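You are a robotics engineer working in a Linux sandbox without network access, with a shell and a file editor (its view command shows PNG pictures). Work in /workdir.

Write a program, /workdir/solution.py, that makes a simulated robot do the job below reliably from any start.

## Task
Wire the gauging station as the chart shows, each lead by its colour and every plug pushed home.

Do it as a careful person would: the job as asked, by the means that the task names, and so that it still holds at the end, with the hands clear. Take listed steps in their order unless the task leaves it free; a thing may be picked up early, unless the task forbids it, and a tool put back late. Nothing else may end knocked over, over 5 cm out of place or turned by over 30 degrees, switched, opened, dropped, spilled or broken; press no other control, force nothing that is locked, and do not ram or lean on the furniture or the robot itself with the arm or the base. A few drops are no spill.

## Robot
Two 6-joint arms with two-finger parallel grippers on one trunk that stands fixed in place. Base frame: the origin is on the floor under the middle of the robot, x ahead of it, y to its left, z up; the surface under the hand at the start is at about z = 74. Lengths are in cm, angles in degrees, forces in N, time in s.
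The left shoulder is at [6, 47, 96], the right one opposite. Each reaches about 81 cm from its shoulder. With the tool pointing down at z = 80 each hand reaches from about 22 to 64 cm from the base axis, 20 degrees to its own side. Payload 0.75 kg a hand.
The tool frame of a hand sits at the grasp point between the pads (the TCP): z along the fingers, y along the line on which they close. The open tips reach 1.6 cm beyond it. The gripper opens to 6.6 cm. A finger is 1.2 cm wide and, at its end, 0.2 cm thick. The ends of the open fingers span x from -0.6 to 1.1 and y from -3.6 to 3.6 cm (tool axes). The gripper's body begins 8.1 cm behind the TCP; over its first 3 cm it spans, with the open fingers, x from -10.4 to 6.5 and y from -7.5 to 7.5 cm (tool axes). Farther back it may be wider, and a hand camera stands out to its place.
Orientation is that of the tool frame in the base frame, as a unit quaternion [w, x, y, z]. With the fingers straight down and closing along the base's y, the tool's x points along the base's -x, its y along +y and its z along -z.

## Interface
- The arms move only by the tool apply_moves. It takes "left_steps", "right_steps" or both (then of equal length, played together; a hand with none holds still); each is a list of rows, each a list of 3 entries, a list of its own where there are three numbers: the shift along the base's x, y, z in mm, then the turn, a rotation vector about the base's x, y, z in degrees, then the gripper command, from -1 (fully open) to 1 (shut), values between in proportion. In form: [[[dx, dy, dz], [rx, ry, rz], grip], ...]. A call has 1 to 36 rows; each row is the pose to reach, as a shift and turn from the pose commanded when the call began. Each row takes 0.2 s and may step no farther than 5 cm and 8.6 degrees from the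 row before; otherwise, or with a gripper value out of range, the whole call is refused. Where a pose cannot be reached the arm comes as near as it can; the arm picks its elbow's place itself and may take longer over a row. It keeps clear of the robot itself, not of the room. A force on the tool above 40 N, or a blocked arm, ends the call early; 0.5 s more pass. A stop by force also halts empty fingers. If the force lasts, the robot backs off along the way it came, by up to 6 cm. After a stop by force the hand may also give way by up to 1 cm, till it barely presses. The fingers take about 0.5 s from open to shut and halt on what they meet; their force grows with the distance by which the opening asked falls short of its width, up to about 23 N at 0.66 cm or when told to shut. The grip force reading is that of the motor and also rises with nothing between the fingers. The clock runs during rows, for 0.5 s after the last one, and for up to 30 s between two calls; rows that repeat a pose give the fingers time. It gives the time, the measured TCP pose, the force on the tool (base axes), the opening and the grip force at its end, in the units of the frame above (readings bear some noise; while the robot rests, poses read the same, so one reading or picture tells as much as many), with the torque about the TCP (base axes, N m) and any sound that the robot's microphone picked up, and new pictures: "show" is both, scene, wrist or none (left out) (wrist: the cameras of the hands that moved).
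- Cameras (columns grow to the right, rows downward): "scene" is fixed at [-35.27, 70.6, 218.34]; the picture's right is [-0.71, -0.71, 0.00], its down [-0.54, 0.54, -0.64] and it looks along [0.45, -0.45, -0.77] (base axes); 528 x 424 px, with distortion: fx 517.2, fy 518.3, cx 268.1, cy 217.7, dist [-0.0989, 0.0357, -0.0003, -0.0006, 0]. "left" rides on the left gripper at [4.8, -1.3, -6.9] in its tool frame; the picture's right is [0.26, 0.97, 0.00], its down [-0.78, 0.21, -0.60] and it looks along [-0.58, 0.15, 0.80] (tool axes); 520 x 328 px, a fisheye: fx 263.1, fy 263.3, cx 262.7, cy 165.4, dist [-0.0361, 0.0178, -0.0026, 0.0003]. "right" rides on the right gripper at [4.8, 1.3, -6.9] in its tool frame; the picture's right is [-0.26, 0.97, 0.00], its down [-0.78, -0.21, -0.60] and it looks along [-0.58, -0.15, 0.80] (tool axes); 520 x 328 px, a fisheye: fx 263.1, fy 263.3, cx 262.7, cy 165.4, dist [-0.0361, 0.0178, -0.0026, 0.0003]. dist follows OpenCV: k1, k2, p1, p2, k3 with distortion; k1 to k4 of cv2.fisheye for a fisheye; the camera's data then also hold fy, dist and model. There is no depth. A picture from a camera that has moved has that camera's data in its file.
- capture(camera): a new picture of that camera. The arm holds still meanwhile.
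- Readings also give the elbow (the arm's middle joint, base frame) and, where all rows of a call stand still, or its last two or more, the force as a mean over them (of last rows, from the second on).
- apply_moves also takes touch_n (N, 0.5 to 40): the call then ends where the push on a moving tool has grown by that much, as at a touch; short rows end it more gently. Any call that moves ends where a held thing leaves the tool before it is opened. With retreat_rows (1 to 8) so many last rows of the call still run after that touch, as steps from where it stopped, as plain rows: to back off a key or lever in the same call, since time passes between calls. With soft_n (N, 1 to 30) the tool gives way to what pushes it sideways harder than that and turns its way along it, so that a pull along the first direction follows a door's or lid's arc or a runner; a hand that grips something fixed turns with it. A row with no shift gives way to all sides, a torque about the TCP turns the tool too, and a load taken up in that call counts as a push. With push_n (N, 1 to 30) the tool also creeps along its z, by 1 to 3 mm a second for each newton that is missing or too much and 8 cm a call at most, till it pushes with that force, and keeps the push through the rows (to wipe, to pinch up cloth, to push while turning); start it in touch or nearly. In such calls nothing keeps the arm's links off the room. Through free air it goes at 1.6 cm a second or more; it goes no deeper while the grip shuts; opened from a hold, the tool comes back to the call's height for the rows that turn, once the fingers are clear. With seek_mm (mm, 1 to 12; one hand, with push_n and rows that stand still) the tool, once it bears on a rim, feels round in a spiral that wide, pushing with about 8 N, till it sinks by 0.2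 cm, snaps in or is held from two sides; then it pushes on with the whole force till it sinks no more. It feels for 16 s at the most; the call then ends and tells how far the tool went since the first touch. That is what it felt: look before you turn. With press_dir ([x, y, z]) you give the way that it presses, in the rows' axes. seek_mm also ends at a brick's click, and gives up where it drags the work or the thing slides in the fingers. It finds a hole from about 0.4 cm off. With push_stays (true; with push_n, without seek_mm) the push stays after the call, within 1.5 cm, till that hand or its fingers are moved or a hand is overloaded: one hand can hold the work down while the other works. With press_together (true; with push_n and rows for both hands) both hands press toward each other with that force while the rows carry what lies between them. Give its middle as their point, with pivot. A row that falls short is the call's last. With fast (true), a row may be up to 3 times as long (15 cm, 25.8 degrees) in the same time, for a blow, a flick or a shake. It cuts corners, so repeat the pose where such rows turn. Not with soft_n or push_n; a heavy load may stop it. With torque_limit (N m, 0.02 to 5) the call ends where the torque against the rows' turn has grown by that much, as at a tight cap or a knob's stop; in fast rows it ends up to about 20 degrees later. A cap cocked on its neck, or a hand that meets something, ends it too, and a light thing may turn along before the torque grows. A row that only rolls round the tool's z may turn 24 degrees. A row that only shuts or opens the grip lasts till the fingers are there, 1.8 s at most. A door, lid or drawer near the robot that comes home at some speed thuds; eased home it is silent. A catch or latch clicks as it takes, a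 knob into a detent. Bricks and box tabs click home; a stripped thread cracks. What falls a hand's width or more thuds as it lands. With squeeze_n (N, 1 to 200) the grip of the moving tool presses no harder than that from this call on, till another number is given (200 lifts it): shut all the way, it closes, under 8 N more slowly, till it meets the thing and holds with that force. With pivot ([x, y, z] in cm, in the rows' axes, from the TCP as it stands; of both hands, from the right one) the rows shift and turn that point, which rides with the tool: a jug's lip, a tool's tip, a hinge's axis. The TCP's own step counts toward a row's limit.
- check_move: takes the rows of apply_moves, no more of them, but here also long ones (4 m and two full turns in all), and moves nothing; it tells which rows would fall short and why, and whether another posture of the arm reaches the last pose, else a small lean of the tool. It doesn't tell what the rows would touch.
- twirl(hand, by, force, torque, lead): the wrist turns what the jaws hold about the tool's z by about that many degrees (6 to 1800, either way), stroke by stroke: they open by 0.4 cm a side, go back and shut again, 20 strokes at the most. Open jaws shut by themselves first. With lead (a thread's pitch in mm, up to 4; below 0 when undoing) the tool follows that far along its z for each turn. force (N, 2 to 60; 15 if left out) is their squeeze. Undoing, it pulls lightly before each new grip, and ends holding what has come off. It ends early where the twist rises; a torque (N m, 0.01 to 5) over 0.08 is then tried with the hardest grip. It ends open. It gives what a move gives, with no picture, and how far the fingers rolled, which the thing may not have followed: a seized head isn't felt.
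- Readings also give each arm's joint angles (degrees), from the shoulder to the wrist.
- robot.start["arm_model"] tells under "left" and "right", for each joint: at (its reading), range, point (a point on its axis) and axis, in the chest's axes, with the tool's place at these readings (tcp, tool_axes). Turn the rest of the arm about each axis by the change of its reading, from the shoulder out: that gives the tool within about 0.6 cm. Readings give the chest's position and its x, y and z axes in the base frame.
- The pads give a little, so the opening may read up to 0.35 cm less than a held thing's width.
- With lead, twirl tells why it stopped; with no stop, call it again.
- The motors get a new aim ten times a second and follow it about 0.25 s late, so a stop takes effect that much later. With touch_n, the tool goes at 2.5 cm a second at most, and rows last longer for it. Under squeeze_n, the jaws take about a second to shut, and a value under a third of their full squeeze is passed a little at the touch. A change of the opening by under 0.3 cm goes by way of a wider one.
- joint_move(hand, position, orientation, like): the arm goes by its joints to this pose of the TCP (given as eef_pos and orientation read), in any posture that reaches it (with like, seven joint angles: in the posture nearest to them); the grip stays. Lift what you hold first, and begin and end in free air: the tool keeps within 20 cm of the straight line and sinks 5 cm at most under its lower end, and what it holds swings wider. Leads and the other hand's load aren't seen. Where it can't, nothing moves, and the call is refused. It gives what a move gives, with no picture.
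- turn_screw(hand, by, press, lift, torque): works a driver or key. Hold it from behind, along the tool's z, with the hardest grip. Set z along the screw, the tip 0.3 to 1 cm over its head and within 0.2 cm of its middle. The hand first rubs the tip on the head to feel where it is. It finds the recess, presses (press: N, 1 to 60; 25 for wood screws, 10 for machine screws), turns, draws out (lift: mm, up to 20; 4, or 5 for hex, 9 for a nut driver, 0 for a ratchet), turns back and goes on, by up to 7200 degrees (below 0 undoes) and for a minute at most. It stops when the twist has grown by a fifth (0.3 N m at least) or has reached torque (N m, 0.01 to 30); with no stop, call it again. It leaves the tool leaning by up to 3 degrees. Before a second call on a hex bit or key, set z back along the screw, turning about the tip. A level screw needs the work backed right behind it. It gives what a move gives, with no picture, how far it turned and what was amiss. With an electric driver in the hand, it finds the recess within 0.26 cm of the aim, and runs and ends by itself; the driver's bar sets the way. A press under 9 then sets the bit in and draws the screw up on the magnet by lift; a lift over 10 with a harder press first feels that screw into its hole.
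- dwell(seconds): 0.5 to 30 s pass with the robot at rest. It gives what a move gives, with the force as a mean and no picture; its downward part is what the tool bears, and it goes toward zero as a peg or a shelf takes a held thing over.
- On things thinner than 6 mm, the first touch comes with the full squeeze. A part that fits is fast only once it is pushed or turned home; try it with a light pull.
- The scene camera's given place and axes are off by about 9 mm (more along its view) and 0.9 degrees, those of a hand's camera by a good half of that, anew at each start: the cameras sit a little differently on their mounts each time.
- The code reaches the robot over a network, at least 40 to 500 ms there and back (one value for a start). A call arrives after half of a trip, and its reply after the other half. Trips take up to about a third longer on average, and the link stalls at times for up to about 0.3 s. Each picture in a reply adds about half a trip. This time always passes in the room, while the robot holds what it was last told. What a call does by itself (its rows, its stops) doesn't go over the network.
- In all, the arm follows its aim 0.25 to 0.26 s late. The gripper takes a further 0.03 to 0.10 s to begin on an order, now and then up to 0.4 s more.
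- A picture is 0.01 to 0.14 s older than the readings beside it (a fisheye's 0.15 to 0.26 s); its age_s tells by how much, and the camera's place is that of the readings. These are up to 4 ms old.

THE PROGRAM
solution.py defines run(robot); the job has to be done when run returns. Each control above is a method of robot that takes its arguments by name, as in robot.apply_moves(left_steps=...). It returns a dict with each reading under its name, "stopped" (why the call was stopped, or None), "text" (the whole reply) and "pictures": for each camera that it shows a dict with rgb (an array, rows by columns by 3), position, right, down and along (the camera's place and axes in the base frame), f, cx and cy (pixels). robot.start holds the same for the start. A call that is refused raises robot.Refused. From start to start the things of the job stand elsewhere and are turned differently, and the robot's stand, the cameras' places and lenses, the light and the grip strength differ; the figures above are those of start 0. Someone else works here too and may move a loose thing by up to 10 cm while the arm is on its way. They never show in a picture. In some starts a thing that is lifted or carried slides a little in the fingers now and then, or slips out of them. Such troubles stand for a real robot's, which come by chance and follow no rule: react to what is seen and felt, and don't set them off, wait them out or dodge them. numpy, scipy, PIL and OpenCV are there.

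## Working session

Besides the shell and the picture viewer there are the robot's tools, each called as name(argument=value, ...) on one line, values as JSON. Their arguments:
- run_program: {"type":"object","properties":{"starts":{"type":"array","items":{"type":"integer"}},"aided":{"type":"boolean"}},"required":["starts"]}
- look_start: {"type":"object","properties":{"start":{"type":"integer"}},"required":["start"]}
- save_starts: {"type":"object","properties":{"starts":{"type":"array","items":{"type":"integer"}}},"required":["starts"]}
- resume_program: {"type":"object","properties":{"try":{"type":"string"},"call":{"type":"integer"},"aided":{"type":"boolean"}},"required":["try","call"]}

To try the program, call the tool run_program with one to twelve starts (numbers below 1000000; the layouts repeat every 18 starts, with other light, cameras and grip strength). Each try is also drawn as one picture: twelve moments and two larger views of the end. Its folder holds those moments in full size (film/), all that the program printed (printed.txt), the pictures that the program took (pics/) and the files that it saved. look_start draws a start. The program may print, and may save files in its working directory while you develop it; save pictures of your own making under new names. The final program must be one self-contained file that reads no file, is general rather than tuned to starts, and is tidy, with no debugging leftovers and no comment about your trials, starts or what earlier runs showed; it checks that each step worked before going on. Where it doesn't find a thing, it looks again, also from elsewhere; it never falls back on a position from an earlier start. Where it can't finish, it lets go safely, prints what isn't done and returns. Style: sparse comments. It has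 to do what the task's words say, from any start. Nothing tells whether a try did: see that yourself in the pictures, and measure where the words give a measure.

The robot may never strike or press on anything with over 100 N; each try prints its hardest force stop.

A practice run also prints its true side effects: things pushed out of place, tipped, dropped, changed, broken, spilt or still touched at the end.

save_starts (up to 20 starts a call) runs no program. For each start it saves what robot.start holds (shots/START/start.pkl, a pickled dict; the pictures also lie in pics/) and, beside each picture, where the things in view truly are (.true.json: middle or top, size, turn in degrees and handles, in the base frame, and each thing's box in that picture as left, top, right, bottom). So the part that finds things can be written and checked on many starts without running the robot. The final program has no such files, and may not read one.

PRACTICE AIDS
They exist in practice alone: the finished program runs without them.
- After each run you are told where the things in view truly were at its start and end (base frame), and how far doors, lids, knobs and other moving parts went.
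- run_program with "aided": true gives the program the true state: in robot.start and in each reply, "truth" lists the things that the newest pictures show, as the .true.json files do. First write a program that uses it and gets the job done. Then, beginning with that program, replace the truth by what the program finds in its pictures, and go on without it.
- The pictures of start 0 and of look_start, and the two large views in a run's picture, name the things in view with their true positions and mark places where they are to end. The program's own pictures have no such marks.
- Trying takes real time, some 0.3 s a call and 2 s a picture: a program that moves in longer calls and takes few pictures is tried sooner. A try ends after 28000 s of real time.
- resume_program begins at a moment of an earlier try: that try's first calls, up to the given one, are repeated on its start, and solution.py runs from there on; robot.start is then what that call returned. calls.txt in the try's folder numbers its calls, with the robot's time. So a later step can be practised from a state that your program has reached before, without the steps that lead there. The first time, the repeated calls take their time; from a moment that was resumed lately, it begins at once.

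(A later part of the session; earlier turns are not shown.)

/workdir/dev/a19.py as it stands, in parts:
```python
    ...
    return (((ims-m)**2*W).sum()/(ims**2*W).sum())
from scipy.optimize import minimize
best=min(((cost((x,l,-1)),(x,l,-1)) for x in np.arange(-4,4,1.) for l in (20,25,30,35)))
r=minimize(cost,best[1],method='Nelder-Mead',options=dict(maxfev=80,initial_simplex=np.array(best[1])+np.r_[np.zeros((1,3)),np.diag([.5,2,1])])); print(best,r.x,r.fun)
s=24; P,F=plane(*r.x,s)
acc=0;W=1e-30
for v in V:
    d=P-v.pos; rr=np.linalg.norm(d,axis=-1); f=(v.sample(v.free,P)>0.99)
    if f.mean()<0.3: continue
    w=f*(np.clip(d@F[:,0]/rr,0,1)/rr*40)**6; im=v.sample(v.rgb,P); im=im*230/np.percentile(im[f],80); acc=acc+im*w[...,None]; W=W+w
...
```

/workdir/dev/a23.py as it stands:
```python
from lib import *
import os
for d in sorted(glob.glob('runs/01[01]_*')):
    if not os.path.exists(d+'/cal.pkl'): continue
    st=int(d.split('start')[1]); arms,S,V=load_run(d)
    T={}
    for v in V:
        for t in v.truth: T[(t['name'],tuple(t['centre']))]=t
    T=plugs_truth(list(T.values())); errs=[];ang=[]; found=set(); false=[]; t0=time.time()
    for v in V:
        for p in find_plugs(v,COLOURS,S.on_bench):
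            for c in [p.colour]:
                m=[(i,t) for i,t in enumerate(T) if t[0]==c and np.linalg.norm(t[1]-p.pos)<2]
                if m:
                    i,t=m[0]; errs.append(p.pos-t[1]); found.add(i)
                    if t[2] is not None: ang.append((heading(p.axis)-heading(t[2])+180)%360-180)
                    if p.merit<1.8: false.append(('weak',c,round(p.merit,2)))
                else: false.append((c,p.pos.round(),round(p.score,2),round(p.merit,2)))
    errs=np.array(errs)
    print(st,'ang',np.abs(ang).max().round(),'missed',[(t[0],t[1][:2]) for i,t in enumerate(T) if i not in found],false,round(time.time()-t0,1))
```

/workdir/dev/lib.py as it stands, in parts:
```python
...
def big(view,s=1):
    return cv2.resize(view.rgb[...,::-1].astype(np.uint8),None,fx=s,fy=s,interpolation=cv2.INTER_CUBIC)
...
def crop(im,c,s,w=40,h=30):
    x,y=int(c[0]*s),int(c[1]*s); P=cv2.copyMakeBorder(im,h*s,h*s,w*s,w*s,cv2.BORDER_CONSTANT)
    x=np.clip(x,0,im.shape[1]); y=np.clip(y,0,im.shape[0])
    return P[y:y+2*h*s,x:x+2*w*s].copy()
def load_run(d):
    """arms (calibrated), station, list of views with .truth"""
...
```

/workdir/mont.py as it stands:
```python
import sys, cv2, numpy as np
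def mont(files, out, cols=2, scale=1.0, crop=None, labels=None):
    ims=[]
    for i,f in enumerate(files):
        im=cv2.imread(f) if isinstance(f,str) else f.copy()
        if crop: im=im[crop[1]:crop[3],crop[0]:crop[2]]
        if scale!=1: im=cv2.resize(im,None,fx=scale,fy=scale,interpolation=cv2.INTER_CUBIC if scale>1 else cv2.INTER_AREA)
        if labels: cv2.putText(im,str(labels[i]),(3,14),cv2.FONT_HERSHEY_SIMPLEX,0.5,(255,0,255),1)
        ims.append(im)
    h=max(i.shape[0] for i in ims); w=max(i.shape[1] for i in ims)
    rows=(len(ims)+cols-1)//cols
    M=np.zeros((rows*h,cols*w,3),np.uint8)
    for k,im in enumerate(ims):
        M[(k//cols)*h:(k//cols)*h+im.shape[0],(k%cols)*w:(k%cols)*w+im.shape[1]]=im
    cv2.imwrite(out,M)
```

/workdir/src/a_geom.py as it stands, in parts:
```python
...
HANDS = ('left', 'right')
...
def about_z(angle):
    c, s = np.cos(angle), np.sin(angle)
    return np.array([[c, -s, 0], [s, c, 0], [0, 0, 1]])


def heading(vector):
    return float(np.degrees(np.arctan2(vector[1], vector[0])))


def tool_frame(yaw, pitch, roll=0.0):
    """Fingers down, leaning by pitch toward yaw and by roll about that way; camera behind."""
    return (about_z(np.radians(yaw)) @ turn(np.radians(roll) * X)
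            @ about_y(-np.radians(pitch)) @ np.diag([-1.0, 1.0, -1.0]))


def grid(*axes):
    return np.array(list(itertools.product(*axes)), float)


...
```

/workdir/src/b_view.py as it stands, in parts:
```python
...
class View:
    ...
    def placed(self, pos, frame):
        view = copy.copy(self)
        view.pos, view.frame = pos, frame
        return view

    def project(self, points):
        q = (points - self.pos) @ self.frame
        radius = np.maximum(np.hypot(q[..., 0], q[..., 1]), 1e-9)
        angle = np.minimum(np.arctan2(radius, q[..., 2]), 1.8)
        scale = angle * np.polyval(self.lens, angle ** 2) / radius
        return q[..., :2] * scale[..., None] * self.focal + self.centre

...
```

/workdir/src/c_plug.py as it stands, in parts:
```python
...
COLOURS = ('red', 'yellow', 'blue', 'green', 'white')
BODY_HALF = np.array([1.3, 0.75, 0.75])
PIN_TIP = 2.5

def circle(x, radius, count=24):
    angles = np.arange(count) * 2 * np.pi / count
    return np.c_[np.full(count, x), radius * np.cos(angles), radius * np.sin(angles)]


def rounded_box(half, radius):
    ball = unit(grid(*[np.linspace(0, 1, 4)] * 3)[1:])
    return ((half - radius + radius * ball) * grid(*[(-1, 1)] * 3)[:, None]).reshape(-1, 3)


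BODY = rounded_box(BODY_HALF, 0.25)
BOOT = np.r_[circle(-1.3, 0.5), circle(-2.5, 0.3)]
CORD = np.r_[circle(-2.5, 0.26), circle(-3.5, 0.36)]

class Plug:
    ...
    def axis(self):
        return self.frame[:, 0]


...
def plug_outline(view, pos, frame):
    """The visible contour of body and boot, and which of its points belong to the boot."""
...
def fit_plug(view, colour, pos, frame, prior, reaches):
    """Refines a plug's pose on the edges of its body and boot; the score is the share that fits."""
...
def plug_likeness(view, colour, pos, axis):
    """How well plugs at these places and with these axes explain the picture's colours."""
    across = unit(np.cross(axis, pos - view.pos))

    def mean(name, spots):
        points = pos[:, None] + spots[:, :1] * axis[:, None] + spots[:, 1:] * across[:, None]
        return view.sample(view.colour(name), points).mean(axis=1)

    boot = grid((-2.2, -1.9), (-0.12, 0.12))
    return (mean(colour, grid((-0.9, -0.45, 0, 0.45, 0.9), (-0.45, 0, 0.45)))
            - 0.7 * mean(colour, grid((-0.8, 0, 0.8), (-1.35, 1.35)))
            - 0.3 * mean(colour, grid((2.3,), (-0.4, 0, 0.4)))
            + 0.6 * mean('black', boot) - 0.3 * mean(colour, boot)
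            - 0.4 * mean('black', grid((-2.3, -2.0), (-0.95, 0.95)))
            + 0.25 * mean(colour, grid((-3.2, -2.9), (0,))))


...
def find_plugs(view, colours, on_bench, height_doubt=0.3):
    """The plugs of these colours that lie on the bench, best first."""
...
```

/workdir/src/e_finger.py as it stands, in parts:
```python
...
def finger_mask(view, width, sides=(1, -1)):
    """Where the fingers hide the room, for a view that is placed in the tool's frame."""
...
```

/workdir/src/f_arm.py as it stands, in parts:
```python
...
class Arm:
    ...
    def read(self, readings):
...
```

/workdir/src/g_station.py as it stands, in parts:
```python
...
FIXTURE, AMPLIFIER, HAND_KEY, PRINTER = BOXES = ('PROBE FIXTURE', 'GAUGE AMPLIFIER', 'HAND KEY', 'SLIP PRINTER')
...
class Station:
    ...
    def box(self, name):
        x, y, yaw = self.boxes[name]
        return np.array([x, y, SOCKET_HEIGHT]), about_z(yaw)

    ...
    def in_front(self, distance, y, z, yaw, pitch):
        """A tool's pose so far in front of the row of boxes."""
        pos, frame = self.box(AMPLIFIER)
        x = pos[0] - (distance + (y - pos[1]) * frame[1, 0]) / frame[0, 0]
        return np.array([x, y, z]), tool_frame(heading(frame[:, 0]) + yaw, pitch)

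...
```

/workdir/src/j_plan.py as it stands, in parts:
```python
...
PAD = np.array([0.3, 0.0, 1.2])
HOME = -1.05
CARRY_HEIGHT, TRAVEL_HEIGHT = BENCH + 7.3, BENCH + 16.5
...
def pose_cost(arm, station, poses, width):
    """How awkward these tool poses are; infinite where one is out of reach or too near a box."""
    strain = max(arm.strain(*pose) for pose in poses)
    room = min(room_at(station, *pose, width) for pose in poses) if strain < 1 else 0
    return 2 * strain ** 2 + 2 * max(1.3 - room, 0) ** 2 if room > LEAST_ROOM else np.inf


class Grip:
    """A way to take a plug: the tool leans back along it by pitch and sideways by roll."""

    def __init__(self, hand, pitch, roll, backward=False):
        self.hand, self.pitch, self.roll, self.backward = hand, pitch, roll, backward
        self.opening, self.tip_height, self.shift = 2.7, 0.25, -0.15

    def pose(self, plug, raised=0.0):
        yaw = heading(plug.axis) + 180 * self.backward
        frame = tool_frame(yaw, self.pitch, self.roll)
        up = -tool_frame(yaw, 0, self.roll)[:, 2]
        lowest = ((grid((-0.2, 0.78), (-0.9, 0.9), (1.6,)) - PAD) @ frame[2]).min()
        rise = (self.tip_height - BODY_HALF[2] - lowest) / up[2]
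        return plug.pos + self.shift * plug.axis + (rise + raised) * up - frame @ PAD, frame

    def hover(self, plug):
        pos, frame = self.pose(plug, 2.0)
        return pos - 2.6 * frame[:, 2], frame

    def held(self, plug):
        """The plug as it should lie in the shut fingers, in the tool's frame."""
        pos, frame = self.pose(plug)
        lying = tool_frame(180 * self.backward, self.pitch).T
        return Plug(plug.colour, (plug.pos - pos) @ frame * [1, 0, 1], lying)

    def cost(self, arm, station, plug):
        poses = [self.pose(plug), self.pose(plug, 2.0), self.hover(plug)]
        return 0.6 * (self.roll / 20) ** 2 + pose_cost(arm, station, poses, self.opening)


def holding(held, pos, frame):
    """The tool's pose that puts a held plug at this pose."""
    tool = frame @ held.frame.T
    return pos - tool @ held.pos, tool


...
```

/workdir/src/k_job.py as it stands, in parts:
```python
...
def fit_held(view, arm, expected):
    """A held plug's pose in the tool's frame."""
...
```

View /workdir/v/a.png

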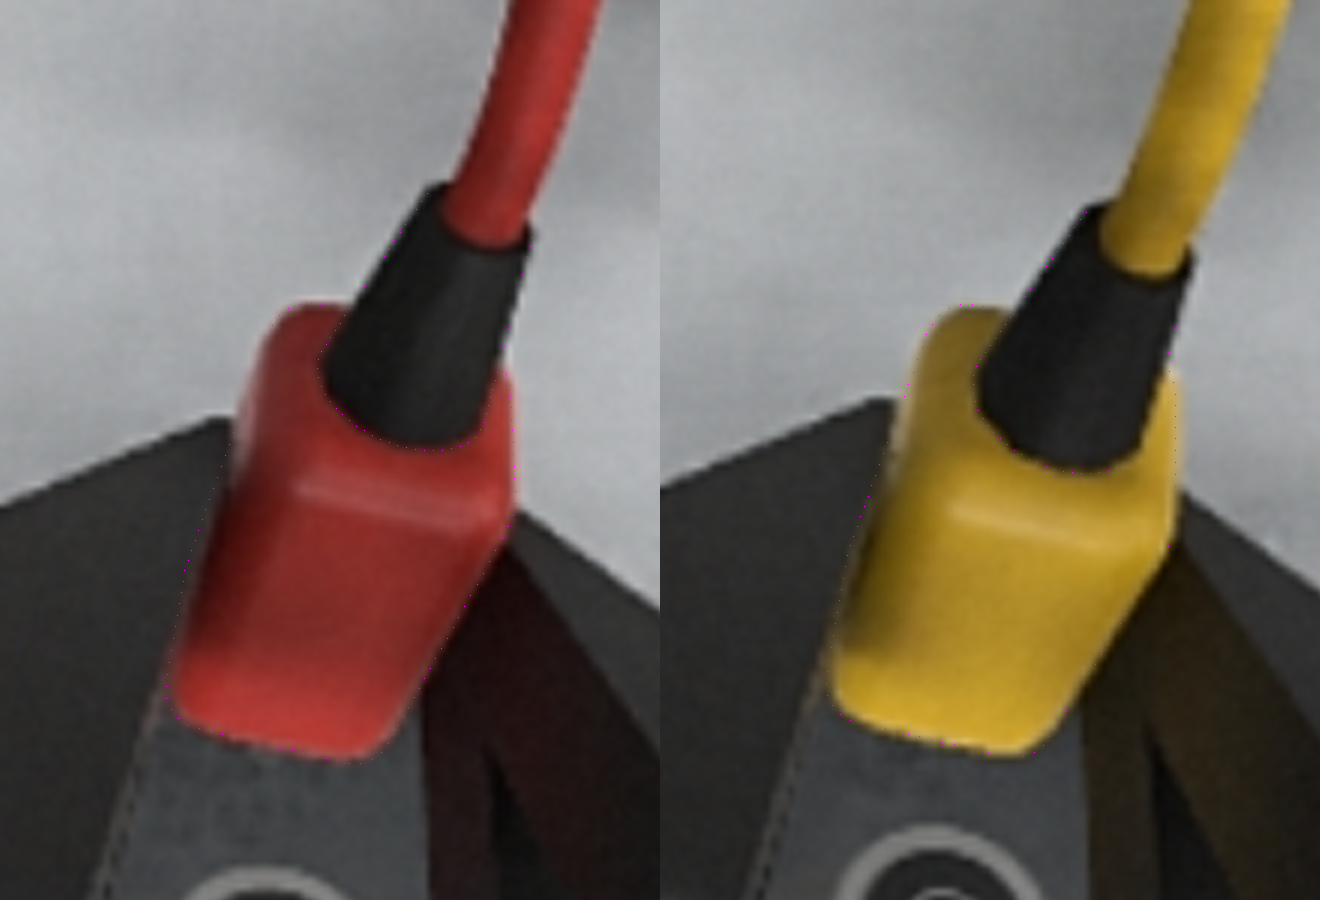

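View /workdir/v/b.png

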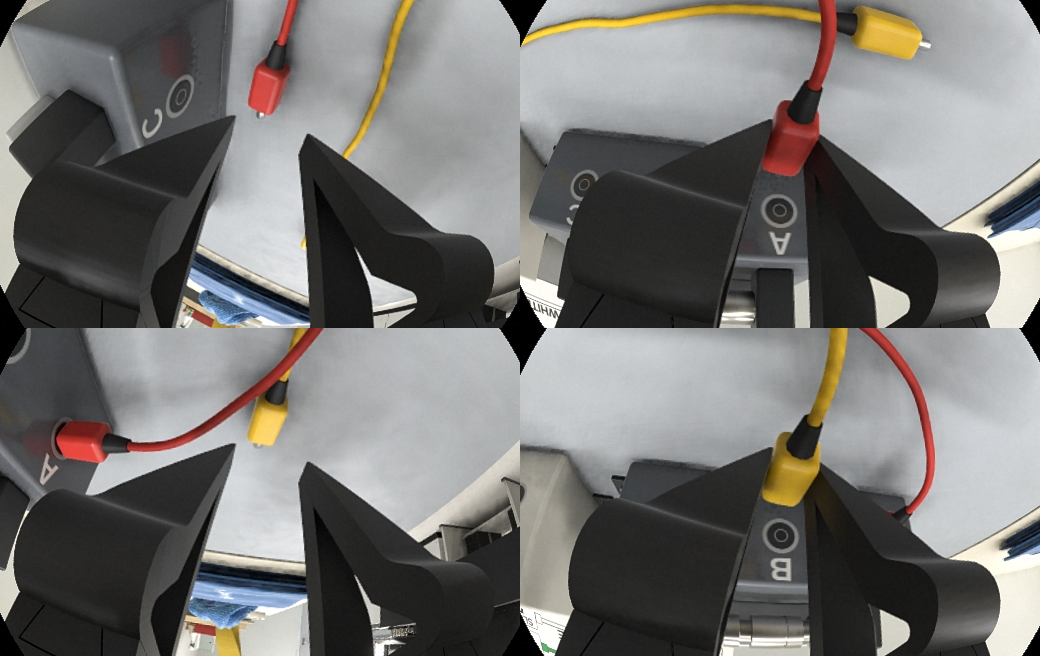

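```bash
cd /workdir && cat > dev/b5.py <<'E'
from lib import *
import lib
arms,S,V=load_run('runs/012_start1')
V={v.call:v for v in V}
H=[(28,'red',20),(45,'red',24),(62,'yellow',24),(81,'yellow',24),(99,'blue',20),(116,'blue',24),(133,'blue',28),(152,'white',20),(167,'white',20),(185,'green',20),(200,'green',20),(217,'green',32)]
ims=[]
for c,col,pitch in H:
    v=V[c]; a=arms[v.hand]; a.width=v.width
    g=Grip(v.hand,pitch,0); exp=g.held(Plug(col,np.array([40,0,74.75]),np.eye(3)))
    h=fit_held(v,a,exp); w=v.tool[1]@h.frame; p=v.tool[0]+v.tool[1]@h.pos
    t=min([t for t in v.truth if t['name']==col+' plug'],key=lambda t:np.linalg.norm(t['centre']-p))
    print(c,col,(h.pos-exp.pos)@exp.frame,'est up',np.degrees(np.arcsin(w[2,0])).round(1),'true',t['tilt']-90,'pos err',p-t['centre'],round(h.score,2))
    vt=v.placed(*a.mount); im=big(v,5)
    m,px,n,b=plug_outline(vt,h.pos,h.frame)
    for q in px: cv2.circle(im,tuple(((q+.5)*5).astype(int)),1,(255,0,255),-1)
    for x,r in ((-2.5,0.3),(-2.5,0.22),(-1.3,0.5)):
        for q in vt.project(h.pos+circle(x,r)@h.frame.T): cv2.circle(im,tuple(((q+.5)*5).astype(int)),1,(255,255,0),-1)
    ims.append(crop(im,vt.project(h.pos)+[3,-12],5,35,55))
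mont([ims[k] for k in (0,3,5,7,8,11)],'v/a.png',3)
E
python3 dev/b5.py
```

```text
28 red [ 0.04  0.04 -0.17] est up 5.0 true 0 pos err [-0.03  0.35 -0.21] 0.82
45 red [-0.27  0.03 -0.27] est up 2.6 true -1 pos err [-0.03  0.49 -0.24] 0.81
62 yellow [0.17 0.01 0.12] est up 7.0 true 3 pos err [ 0.02  0.41 -0.25] 0.78
81 yellow [-0.01  0.04  0.05] est up 2.5 true -1 pos err [-0.04  0.38 -0.21] 0.81
99 blue [-0.03  0.03 -0.03] est up 6.7 true 2 pos err [-0.01  0.36 -0.23] 0.81
116 blue [-0.21  0.04  0.13] est up 4.0 true 0 pos err [-0.06  0.33 -0.2 ] 0.8
133 blue [-0.43  0.07 -0.21] est up -0.9 true -4 pos err [-0.01  0.36 -0.31] 0.79
152 white [ 0.2   0.01 -0.02] est up 4.3 true 0 pos err [ 0.44  0.43 -0.29] 0.75
167 white [ 0.17  0.02 -0.04] est up 4.1 true 0 pos err [ 0.16  0.46 -0.31] 0.78
185 green [0.56 0.01 0.15] est up 2.0 true -2 pos err [ 0.31  0.41 -0.31] 0.77
200 green [-0.1   0.01  0.12] est up 5.9 true 2 pos err [ 0.1   0.44 -0.26] 0.81
217 green [-0.2  -0.01  0.  ] est up 2.1 true 0 pos err [ 0.23  0.49 -0.31] 0.8
```

View /workdir/v/a.png

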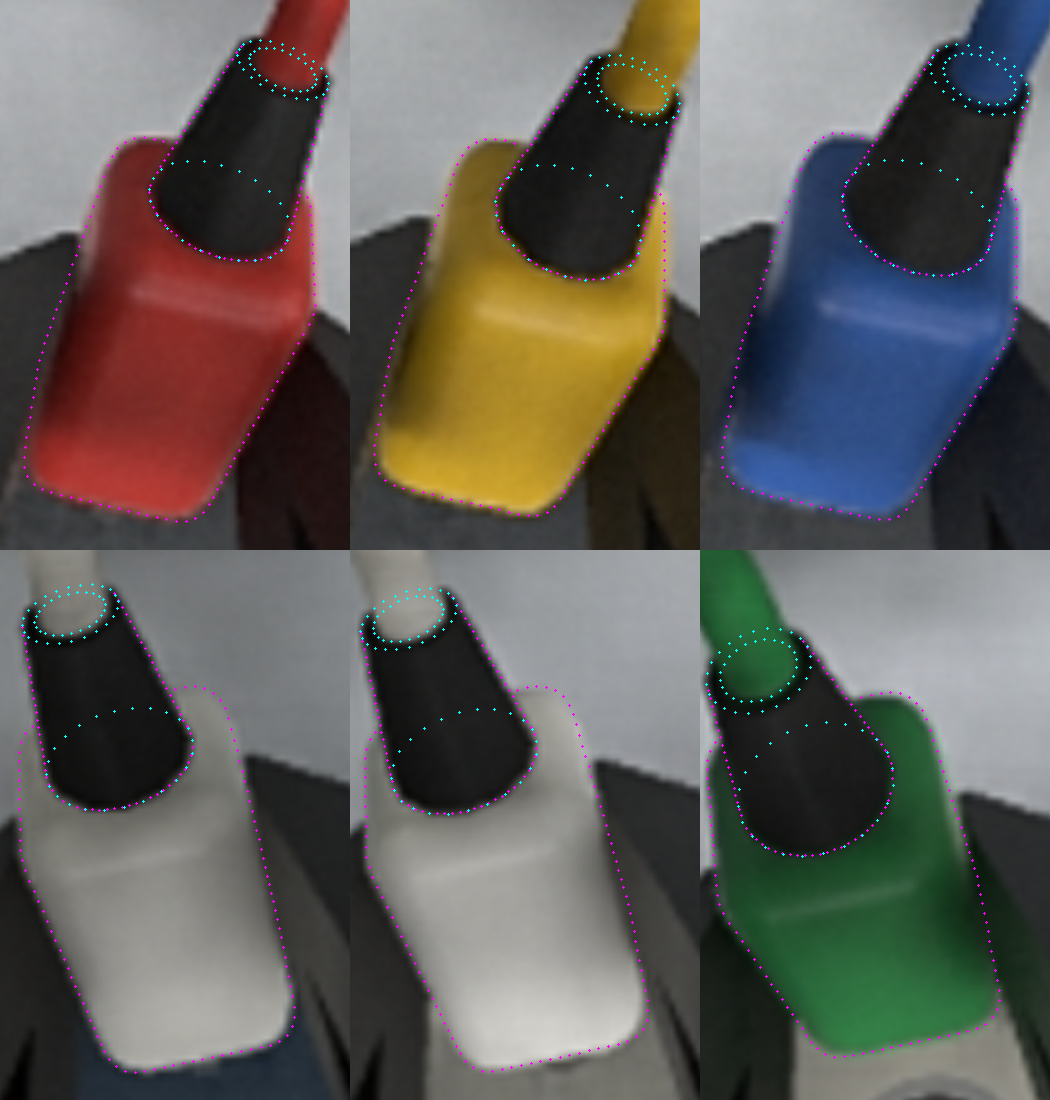

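```bash
cd /workdir && cat > dev/b6.py <<'E'
from lib import *
import lib
arms,S,V=load_run('runs/012_start1')
V={v.call:v for v in V}
H=[(28,'red',20),(45,'red',24),(62,'yellow',24),(81,'yellow',24),(99,'blue',20),(116,'blue',24),(133,'blue',28),(152,'white',20),(167,'white',20),(185,'green',20),(200,'green',20),(217,'green',32)]
orig=lib.pose_step; last={}
def spy(view,pos,frame,model,normals,gaps,weights,prior):
    r=orig(view,pos,frame,model,normals,gaps,weights,prior); last['m']=np.sqrt((np.minimum(r[2]**2,1)*weights).sum()/weights.sum()); return r
lib.pose_step=spy
D=[]
for c,col,pitch in H:
    v=V[c]; a=arms[v.hand]; a.width=v.width
    g=Grip(v.hand,pitch,0); exp=g.held(Plug(col,np.array([40,0,74.75]),np.eye(3)))
    h=fit_held(v,a,exp); p=v.tool[0]+v.tool[1]@h.pos
    t=min([t for t in v.truth if t['name']==col+' plug'],key=lambda t:np.linalg.norm(t['centre']-p))
    vt=v.placed(*a.mount); vt.free=vt.round*(1-finger_mask(vt,a.width,(np.sign(a.mount[0][1]),)))
    D.append((v,vt,exp,h,t))
def ev(L,W,rad,b0,b1,bl):
    lib.BODY=rounded_box(np.array([L,W,W]),rad); lib.BOOT=np.r_[circle(-L,b0),circle(-L-bl,b1)]
    out=[]
    for v,vt,exp,h,t in D:
        f=fit_plug(vt,h.colour,h.pos,h.frame,(exp.pos,exp.frame,(0.4,0.03,0.25,0.02,0.15,0.04)),(2,1.5,1.5,1.5))
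        w=v.tool[1]@f.frame; p=v.tool[0]+v.tool[1]@f.pos
        out.append([last['m'],np.degrees(np.arcsin(w[2,0]))-t['tilt']+90,*(p-t['centre']),((f.pos-exp.pos)@exp.frame)[1]])
    return np.mean(out,0),np.std(out,0)
base=[1.3,0.75,0.25,0.5,0.3,1.2]
print(base,*ev(*base))
for k,steps in enumerate([(1.25,1.35),(0.72,0.78),(0.18,0.32,0.38),(0.47,0.53),(0.27,0.33),(1.1,1.3)]):
    for s in steps:
        b=list(base); b[k]=s; m,sd=ev(*b); print(b,round(m[0],3),m[1:],sd[1].round(2))
E
python3 dev/b6.py
```

```text
[1.3, 0.75, 0.25, 0.5, 0.3, 1.2] [ 0.39  3.86  0.09  0.41 -0.26  0.03] [0.04 0.72 0.15 0.05 0.04 0.02]
[1.25, 0.75, 0.25, 0.5, 0.3, 1.2] 0.394 [ 5.32  0.02  0.41 -0.21  0.03] 0.87
[1.35, 0.75, 0.25, 0.5, 0.3, 1.2] 0.398 [ 2.52  0.16  0.41 -0.31  0.03] 0.58
[1.3, 0.72, 0.25, 0.5, 0.3, 1.2] 0.406 [ 3.78 -0.01  0.4  -0.18  0.02] 0.75
[1.3, 0.78, 0.25, 0.5, 0.3, 1.2] 0.479 [ 3.93  0.19  0.41 -0.35  0.03] 0.77
[1.3, 0.75, 0.18, 0.5, 0.3, 1.2] 0.465 [ 3.64  0.16  0.41 -0.33  0.03] 0.71
[1.3, 0.75, 0.32, 0.5, 0.3, 1.2] 0.382 [ 3.95 -0.    0.4  -0.18  0.02] 0.75
[1.3, 0.75, 0.38, 0.5, 0.3, 1.2] 0.459 [ 4.42 -0.05  0.4  -0.13  0.02] 0.96
[1.3, 0.75, 0.25, 0.47, 0.3, 1.2] 0.438 [ 2.36 -0.01  0.41 -0.18  0.03] 0.65
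[1.3, 0.75, 0.25, 0.53, 0.3, 1.2] 0.494 [ 5.27  0.18  0.4  -0.33  0.02] 0.8
[1.3, 0.75, 0.25, 0.5, 0.27, 1.2] 0.501 [ 3.63  0.04  0.41 -0.23  0.03] 0.65
[1.3, 0.75, 0.25, 0.5, 0.33, 1.2] 0.384 [ 4.28  0.17  0.41 -0.32  0.02] 0.82
[1.3, 0.75, 0.25, 0.5, 0.3, 1.1] 0.461 [ 3.7   0.06  0.41 -0.24  0.03] 0.67
[1.3, 0.75, 0.25, 0.5, 0.3, 1.3] 0.364 [ 4.09  0.14  0.41 -0.29  0.03] 0.78
```

```bash
cd /workdir && python3 - <<'E'
s=open('dev/b6.py').read()
s=s[:s.index('base=[')]+'''
from scipy.optimize import minimize
f=lambda p:(lambda m:m[0]+0.002*m[1]**2)(ev(p[0],0.75,*p[1:])[0])
x0=np.array([1.4,0.29,0.49,0.31,1.25])
r=minimize(f,x0,method='Nelder-Mead',options=dict(maxfev=120,initial_simplex=np.vstack([x0,x0+np.diag([0.06,0.03,0.02,0.02,0.06])])))
print(r.x.round(3),r.fun,ev(r.x[0],0.75,*r.x[1:]))
for p in ([1.4,0.75,0.3,0.5,0.32,1.2],[1.4,0.75,0.3,0.48,0.32,1.2],[1.5,0.75,0.3,0.5,0.32,1.2],[1.3,0.75,0.3,0.48,0.32,1.2]): print(p,*ev(*p))
'''
open('dev/b7.py','w').write(s)
E
python3 dev/b7.py
```

```text
[1.41 0.35 0.48 0.3  1.23] 0.2782919628340049 (array([ 0.28,  0.05,  0.02,  0.41, -0.19,  0.02]), array([0.04, 0.46, 0.15, 0.06, 0.04, 0.01]))
[1.4, 0.75, 0.3, 0.5, 0.32, 1.2] [ 0.33  1.62  0.21  0.4  -0.34  0.02] [0.04 0.56 0.16 0.04 0.04 0.05]
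[1.4, 0.75, 0.3, 0.48, 0.32, 1.2] [ 0.32  0.68  0.15  0.41 -0.29  0.02] [0.04 0.51 0.15 0.04 0.04 0.03]
[1.5, 0.75, 0.3, 0.5, 0.32, 1.2] [ 0.34 -0.64  0.34  0.41 -0.43  0.02] [0.04 0.42 0.16 0.04 0.05 0.07]
[1.3, 0.75, 0.3, 0.48, 0.32, 1.2] [ 0.35  3.18  0.01  0.41 -0.19  0.02] [0.03 0.76 0.16 0.06 0.04 0.01]
```

```bash
cd /workdir && python3 - <<'E'
s=open('src/c_plug.py').read()
s=s.replace("BODY_HALF = np.array([1.3, 0.75, 0.75])\nPIN_TIP = 2.5","BODY_HALF = np.array([1.4, 0.75, 0.75])\nPIN_TIP = 2.2")
s=s.replace("BODY = rounded_box(BODY_HALF, 0.25)\nBOOT = np.r_[circle(-1.3, 0.5), circle(-2.5, 0.3)]\nCORD = np.r_[circle(-2.5, 0.26), circle(-3.5, 0.36)]","BODY = rounded_box(BODY_HALF, 0.35)\nBOOT = np.r_[circle(-1.4, 0.48), circle(-2.62, 0.3)]\nCORD = np.r_[circle(-2.62, 0.26), circle(-3.6, 0.36)]")
s=s.replace("boot = grid((-2.2, -1.9), (-0.12, 0.12))","boot = grid((-2.3, -2.0), (-0.12, 0.12))").replace("grid((-2.3, -2.0), (-0.95, 0.95))","grid((-2.4, -2.1), (-0.95, 0.95))").replace("grid((-3.2, -2.9), (0,))","grid((-3.3, -3.0), (0,))").replace("grid((2.3,), (-0.4, 0, 0.4))","grid((2.4,), (-0.4, 0, 0.4))")
open('src/c_plug.py','w').write(s)
s=open('src/j_plan.py').read()
s=s.replace("HOME = -1.05","HOME = -1.0")
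open('src/j_plan.py','w').write(s)
E
cat > dev/b8.py <<'E'
from lib import *
arms,S,V=load_run('runs/012_start1')
for v in V:
    if v.tool[0][2]<82 and v.width>2.6 or v.call in (17,18,36,37,70,71):
        for p in find_plugs(v,COLOURS,S.on_bench):
            T=[t for t in v.truth if t['name']==p.colour+' plug']
            if not T: print('  false',p.colour,p.merit); continue
            t=min(T,key=lambda t:np.linalg.norm(t['centre']-p.pos))
            if v.tool[0][2]>82 or np.linalg.norm(p.pos-v.tool[0])<8: print(v.call,v.hand,p.colour,p.pos-t['centre'],t['centre'][2],'up',np.degrees(np.arcsin(p.axis[2])).round(1),t['tilt']-90,round(p.score,2),round(p.merit,2))
E
python3 dev/b8.py; python3 dev/a23.py
```

```text
17 left red [-0.01  0.36 -0.13] 74.7 up -2.6 0 1.0 2.84
17 left yellow [-0.26  0.27 -0.02] 74.7 up -1.6 0 1.0 2.78
17 left green [-0.18  0.21 -0.02] 74.7 up 1.2 0 0.94 2.69
17 left blue [-0.15  0.19 -0.06] 74.7 up 0.1 0 0.96 2.55
17 left white [ 0.3   0.02 -0.14] 74.7 up -1.0 0 0.61 2.01
18 right red [ 0.04  0.39 -0.12] 74.7 up -0.2 0 1.0 2.81
18 right green [-0.03  0.33  0.08] 74.7 up -0.6 0 0.98 2.81
18 right yellow [-0.37  0.35  0.13] 74.7 up -0.2 0 1.0 2.71
18 right blue [ 0.04  0.33 -0.15] 74.8 up -0.1 0 0.98 2.64
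18 right blue [-0.26  0.66 -0.02] 74.7 up -2.7 0 0.94 2.56
18 right white [ 0.26  0.26 -0.2 ] 74.7 up -1.1 0 0.94 2.33
21 left red [-0.32  0.68 -0.19] 74.7 up 0.4 0 0.98 2.83
36 left yellow [-0.31  0.31 -0.05] 74.7 up -1.9 0 1.0 2.82
36 left green [-0.22  0.24 -0.03] 74.7 up 0.6 0 0.92 2.66
36 left yellow [-0.31  0.19  0.08] 74.7 up -0.3 0 0.97 2.66
36 left blue [-0.1   0.06 -0.09] 74.8 up -1.1 0 0.97 2.55
36 left blue [-0.2   0.24 -0.03] 74.7 up 0.3 0 0.98 2.47
36 left red [-0.13  0.06 -0.02] 74.8 up 0.8 0 0.59 2.22
36 left white [ 0.01  0.24 -0.03] 74.7 up -0.8 0 0.69 1.89
37 right green [-0.02  0.28  0.03] 74.7 up -1.7 0 1.0 2.82
37 right red [-0.29  0.22 -0.06] 74.8 up 0.2 0 0.97 2.76
37 right yellow [-0.45  0.28  0.15] 74.7 up -1.0 0 0.92 2.64
37 right blue [-0.01  0.29 -0.19] 74.8 up 0.2 0 1.0 2.64
37 right blue [-0.34  0.49  0.01] 74.7 up -3.2 0 0.91 2.51
37 right white [ 0.18  0.23 -0.16] 74.7 up -1.1 0 0.95 2.3
39 right red [-0.02  0.07 -0.39] 74.8 up 0.9 0 0.96 2.81
56 right yellow [-0.09  0.1  -0.36] 74.8 up 2.9 2 0.98 2.83
70 left yellow [-0.36  0.31  0.01] 74.7 up -1.3 0 1.0 2.84
70 left green [-0.13  0.18 -0.01] 74.7 up 0.2 0 0.92 2.7
70 left blue [-0.04 -0.08 -0.1 ] 74.8 up -0.4 0 0.94 2.48
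70 left blue [-0.19  0.18 -0.02] 74.7 up 0.4 0 0.98 2.46
71 right green [0.04 0.31 0.04] 74.7 up -0.4 0 1.0 2.8
71 right green [-0.19  0.59  0.03] 74.7 up -2.7 0 0.92 2.66
71 right blue [-0.    0.33 -0.08] 74.8 up 0.0 0 0.95 2.63
71 right blue [-0.31  0.61  0.02] 74.7 up -2.5 0 0.94 2.6
71 right white [ 0.2   0.23 -0.16] 74.7 up -1.0 0 0.97 2.34
74 left yellow [-0.48  0.98 -0.47] 74.7 up 2.7 0 0.91 2.48
76 left yellow [-0.44  0.63 -0.15] 74.7 up 0.5 0 0.92 2.64
93 left blue [-0.46  0.54 -0.2 ] 74.7 up -0.1 0 0.78 2.43
110 left blue [-0.11  0.5  -0.24] 74.7 up 0.5 0 0.99 2.84
127 left blue [-0.14 -0.09 -0.33] 74.8 up -1.5 -2 0.88 2.67
145 right white [ 0.01  0.09 -0.1 ] 74.7 up 0.0 0 0.99 2.79
163 right white [-0.17  0.58 -0.1 ] 74.7 up -0.6 0 0.97 2.55
179 right green [ 0.04  0.14 -0.09] 74.7 up -0.9 0 0.99 2.79
196 right green [-0.37  0.69 -0.23] 74.7 up 0.2 0 0.96 2.63
211 right green [ 0.17  0.6  -0.27] 74.7 up 0.5 0 0.97 2.79
12 ang 178.0 missed [] [('white', array([51., 11., 75.]), 0.49, np.float32(1.5)), ('white', array([ 49., -25.,  75.]), 0.55, np.float32(1.8)), ('white', array([ 40., -29.,  73.]), 0.62, np.float32(2.34)), ('weak', 'blue', np.float32(1.5)), ('weak', 'yellow', np.float32(1.64)), ('weak', 'white', np.float32(1.52))] 2.5
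1 ang 14.0 missed [] [('white', array([ 48., -26.,  75.]), 0.53, np.float32(1.59)), ('weak', 'yellow', np.float32(1.77)), ('white', array([ 54., -24.,  75.]), 0.49, np.float32(1.67)), ('weak', 'white', np.float32(1.64)), ('white', array([ 55., -24.,  75.]), 0.63, np.float32(1.59))] 2.7
10 ang 169.0 missed [] [('weak', 'white', np.float32(1.65)), ('weak', 'white', np.float32(1.56)), ('weak', 'white', np.float32(1.63)), ('red', array([36., 16., 75.]), 0.5, np.float32(1.67))] 2.4
11 ang 8.0 missed [] [('white', array([ 48., -30.,  75.]), 0.5, np.float32(1.56)), ('weak', 'blue', np.float32(1.56)), ('weak', 'red', np.float32(1.54))] 2.3
13 ang 17.0 missed [] [('weak', 'white', np.float32(1.77)), ('white', array([ 59., -36.,  75.]), 0.59, np.float32(1.66)), ('weak', 'white', np.float32(1.65)), ('weak', 'white', np.float32(1.53)), ('white', array([ 59., -24.,  75.]), 0.48, np.float32(1.65)), ('weak', 'white', np.float32(1.78)), ('white', array([ 59., -22.,  75.]), 0.83, np.float32(1.93))] 3.1
15 ang 8.0 missed [] [('white', array([48.,  4., 75.]), 0.59, np.float32(1.61))] 2.4
16 ang 169.0 missed [] [('white', array([48., 18., 75.]), 0.71, np.float32(1.69)), ('weak', 'white', np.float32(1.57)), ('white', array([ 53., -36.,  75.]), 0.54, np.float32(1.51)), ('white', array([49., 11., 75.]), 0.45, np.float32(1.86)), ('weak', 'white', np.float32(1.59)), ('white', array([ 54., -24.,  75.]), 0.5, np.float32(1.51)), ('white', array([ 49., -13.,  75.]), 0.6, np.float32(1.55)), ('white', array([ 54., -22.,  75.]), 0.65, np.float32(1.84)), ('white', array([ 55., -25.,  75.]), 0.69, np.float32(1.62)), ('white', array([ 50., -12.,  75.]), 0.53, np.float32(1.54))] 3.8
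2 ang 7.0 missed [] [('white', array([ 53., -36.,  75.]), 0.52, np.float32(1.54)), ('weak', 'white', np.float32(1.76))] 3.0
5 ang 10.0 missed [('blue', array([ 22.2, -16.8]))] [('weak', 'white', np.float32(1.6)), ('white', array([ 49., -24.,  75.]), 0.48, np.float32(1.59)), ('weak', 'blue', np.float32(1.79)), ('weak', 'white', np.float32(1.59))] 2.7
6 ang 170.0 missed [] [('weak', 'yellow', np.float32(1.69))] 2.3
9 ang 22.0 missed [('green', array([33.7, -1. ]))] [('white', array([ 52., -18.,  75.]), 0.49, np.float32(1.74)), ('white', array([ 52., -17.,  75.]), 0.45, np.float32(1.79)), ('weak', 'white', np.float32(1.73)), ('weak', 'blue', np.float32(1.71)), ('white', array([ 61., -36.,  75.]), 0.58, np.float32(1.72))] 2.5
```

```bash
cd /workdir && python3 - <<'E'
import pickle,re
S,L=pickle.load(open('/workdir/runs/012_start1/log.pkl','rb'))
H={}
for k,(n,kw,r) in enumerate(L):
    for t in r.get('truth',[]):
        if t['name'].endswith('plug') and t['centre'][0]>49.7 and t['centre'][2]>77.5:
            h=H.setdefault((t['name'],round(t['centre'][1]/3)),[]); v=(t['centre'],t['tilt'])
            if not h or h[-1][1]!=v: h.append((k+1,v))
for k,h in H.items(): print(k,h)
for k in (30,47,64,83,135): print(k+1,L[k][2]['t']-L[k-2][2]['t'],[ (n,v) for n,v in L[k][2].items() if 'force' in n and ('left' in n)==('left_steps' in L[k][1])])
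E
cat runs/012_start1/calls.txt | sed -n 15,56p | awk '{printf "%s:%s:%s ",$1,$2,substr($4,1,1)}'
```

```text
('red plug', 10) [(31, ([50.0, 28.5, 78.2], 85)), (33, ([50.0, 28.5, 78.1], 88)), (77, ([50.0, 28.5, 77.9], 93))]
('red plug', -1) [(48, ([50.1, -1.6, 78.0], 90))]
('yellow plug', -2) [(65, ([50.1, -6.9, 78.0], 91)), (67, ([50.1, -7.0, 78.0], 91))]
('yellow plug', 8) [(84, ([50.1, 22.5, 78.0], 90))]
('blue plug', 6) [(119, ([50.1, 16.5, 78.0], 90))]
('blue plug', 1) [(136, ([50.1, 3.8, 78.0], 90))]
('white plug', -14) [(155, ([50.1, -42.5, 78.0], 90))]
('white plug', -6) [(170, ([50.1, -17.7, 78.0], 90)), (172, ([50.1, -17.8, 78.0], 90)), (183, ([50.1, -17.8, 78.0], 91))]
('green plug', -10) [(188, ([50.1, -29.4, 78.0], 91)), (203, ([50.1, -29.5, 78.0], 91))]
('green plug', -4) [(220, ([50.1, -12.3, 78.0], 90))]
31 11.200000000000003 [('left_wrist_force', [3.4, -1.7, 4.7]), ('left_mean force', [-19.17, 5.38, 3.44]), ('left_gripper_force', 21.9)]
48 4.099999999999994 [('right_wrist_force', [-3.7, -3.9, 1.7]), ('right_mean force', [-18.18, -17.68, 5.84]), ('right_gripper_force', 21.9)]
65 4.599999999999994 [('right_wrist_force', [9.7, 11.1, 4.2]), ('right_mean force', [-19.04, -16.38, 5.37]), ('right_gripper_force', 21.8)]
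84 4.799999999999983 [('left_wrist_force', [4.2, -4.3, 2.6]), ('left_mean force', [-16.91, 9.52, 6.34]), ('left_gripper_force', 22.5)]
136 4.699999999999989 [('left_wrist_force', [8.5, -10.6, 2.5]), ('left_mean force', [-17.61, 16.44, 6.52]), ('left_gripper_force', 21.6)]
15:32.3:c 16:37.0:a 17:37.3:c 18:37.7:c 19:44.0:a 20:45.2:a 21:45.4:c 22:48.0:a 23:49.2:a 24:50.5:a 25:52.4:a 26:57.7:a 27:58.8:a 28:59.1:c 29:62.0:a 30:62.4:c 31:73.2:a 32:73.5:c 33:75.6:a 34:78.0:a 35:81.5:a 36:81.9:c 37:82.3:c 38:88.2:a 39:88.5:c 40:91.1:a 41:92.3:a 42:93.5:a 43:95.5:a 44:100.0:a 45:100.2:c 46:103.4:a 47:103.7:c 48:107.5:a 49:107.8:c 50:110.4:a 51:112.8:a 52:116.7:a 53:117.0:c 54:117.4:c 55:123.2:a 56:123.6:c 
```

```bash
cd /workdir && python3 - <<'E'
s=open('src/j_plan.py').read()
a=s.index('class Grip:'); b=s.index('def holding(')
s=s[:a]+'''class Grip:
    """A way to take a plug: the tool is turned from it by skew, leans back by pitch and sideways by roll."""

    def __init__(self, hand, pitch, roll, skew=0):
        self.hand, self.pitch, self.roll, self.skew = hand, pitch, roll, skew
        self.askew = abs((skew + 90) % 180 - 90)
        self.opening, self.tip_height, self.shift = 2.7 + self.askew / 40, 0.35, -0.15

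    def pose(self, plug, raised=0.0):
        yaw = heading(plug.axis) + self.skew
        frame = tool_frame(yaw, self.pitch, self.roll)
        up = -tool_frame(yaw, 0, self.roll)[:, 2]
        lowest = ((grid((-0.2, 0.78), (-0.9, 0.9), (1.6,)) - PAD) @ frame[2]).min()
        rise = (self.tip_height - BODY_HALF[2] - lowest) / up[2]
        return plug.pos + self.shift * plug.axis + (rise + raised) * up - frame @ PAD, frame

    def hover(self, plug):
        pos, frame = self.pose(plug, 2.0)
        return pos - 2.6 * frame[:, 2], frame

    def held(self, plug):
        """The plug as it should lie in the shut fingers, in the tool's frame."""
        pos, frame = self.pose(plug)
        lying = tool_frame(180 * (abs(self.skew) > 90), self.pitch).T
        return Plug(plug.colour, (plug.pos - pos) @ frame * [1, 0, 1], lying)

    def cost(self, arm, station, plug):
        poses = [self.pose(plug), self.pose(plug, 2.0), self.hover(plug)]
        return 0.6 * (self.roll / 20) ** 2 + (self.askew / 25) ** 2 + pose_cost(arm, station, poses, self.opening)


'''+s[b:]
open('src/j_plan.py','w').write(s)
E
cat > dev/b9.py <<'E'
from lib import *
for run in ('runs/011_start10','runs/011_start13','runs/011_start5'):
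  arms,S,V=load_run(run); y0=S.box(AMPLIFIER)[0][1]; print(run,S.boxes[AMPLIFIER])
  for d in (1.5,2,2.5,3,3.5,4.3):
    out=[]
    for h in (0,30,60,75,90,105,120,150,180):
        p=Plug('red',S.in_front(d,y0,74.75,0,0)[0],about_z(np.radians(h)))
        if abs(np.cos(np.radians(h)))*2.5+0.5>d: out.append('   --   '); continue
        G=[Grip(hand,pitch,roll,skew) for hand in HANDS for pitch in (12,24,36) for roll in (-28,-14,0,14,28) for skew in (0,20,-20,40,-40,180,160,-160,140,-140)]
        c,g=min(((g.cost(arms[g.hand],S,p),g) for g in G),key=lambda t:t[0])
        out.append(f'{g.pitch}/{g.roll}/{g.skew}' if np.isfinite(c) else 'NONE')
    print(d,' '.join(f'{o:>11}' for o in out))
E
time python3 dev/b9.py
```

```text
runs/011_start10 [51.26 -6.89 -0.  ]
1.5       --          --          --           NONE        NONE        NONE       --          --          --   
2       --          --       24/-28/0    12/-28/0  12/-28/-20   12/28/180   12/28/180       --          --   
2.5       --          --       24/-28/0    12/-28/0  12/-28/-20   12/28/180   12/28/180       --          --   
3      36/0/0    36/-14/0    12/-28/0    12/-28/0  12/-28/-20   12/28/180   12/28/180   36/14/180    36/0/180
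3.5      36/0/0    24/-14/0  24/-14/-20    12/-28/0  12/-28/-20   12/28/180   12/28/180   24/14/180    36/0/180
4.3      36/0/0      24/0/0  24/-14/-20    12/-28/0    12/-28/0   12/28/180  24/14/-160   24/14/180    36/0/180
runs/011_start13 [56.44 -6.77  0.  ]
1.5       --          --          --           NONE        NONE        NONE       --          --          --   
2       --          --       24/-28/0    12/-28/0  24/-28/-20   12/28/180   12/28/180       --          --   
2.5       --          --       24/-28/0    12/-28/0  24/-28/-20   12/28/180   12/28/180       --          --   
3      36/0/0    36/-14/0    24/-28/0    12/-28/0  12/-28/-20   12/28/180   12/28/180   36/14/180    36/0/180
3.5      36/0/0    36/-14/0    24/-28/0    12/-28/0    12/-28/0   12/28/180   12/28/180   24/14/180    36/0/180
4.3      36/0/0      24/0/0    24/-14/0    12/-28/0    12/-28/0   12/28/180   12/28/180   24/14/180    36/0/180
runs/011_start5 [46.24 -6.75  0.01]
1.5       --          --          --           NONE        NONE        NONE       --          --          --   
2       --          --       12/-28/0    12/-28/0  12/-28/-20  12/28/-160   12/28/180       --          --   
2.5       --          --       12/-28/0    12/-28/0  12/-28/-20  12/28/-160   12/28/180       --          --   
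3      36/0/0    24/-14/0    12/-28/0    12/-28/0  12/-28/-20  12/28/-160  36/14/-160   36/14/180    36/0/180
3.5      36/0/0    24/-14/0    12/-28/0    12/-28/0  12/-28/-20  12/28/-160  36/14/-160   24/14/180    36/0/180
4.3      24/0/0    24/-14/0  24/-14/-20    12/-28/0    12/-28/0  36/14/-160  24/14/-160   24/14/180    24/0/180
real	0m22.561s
user	0m21.975s
sys	0m0.344s
```

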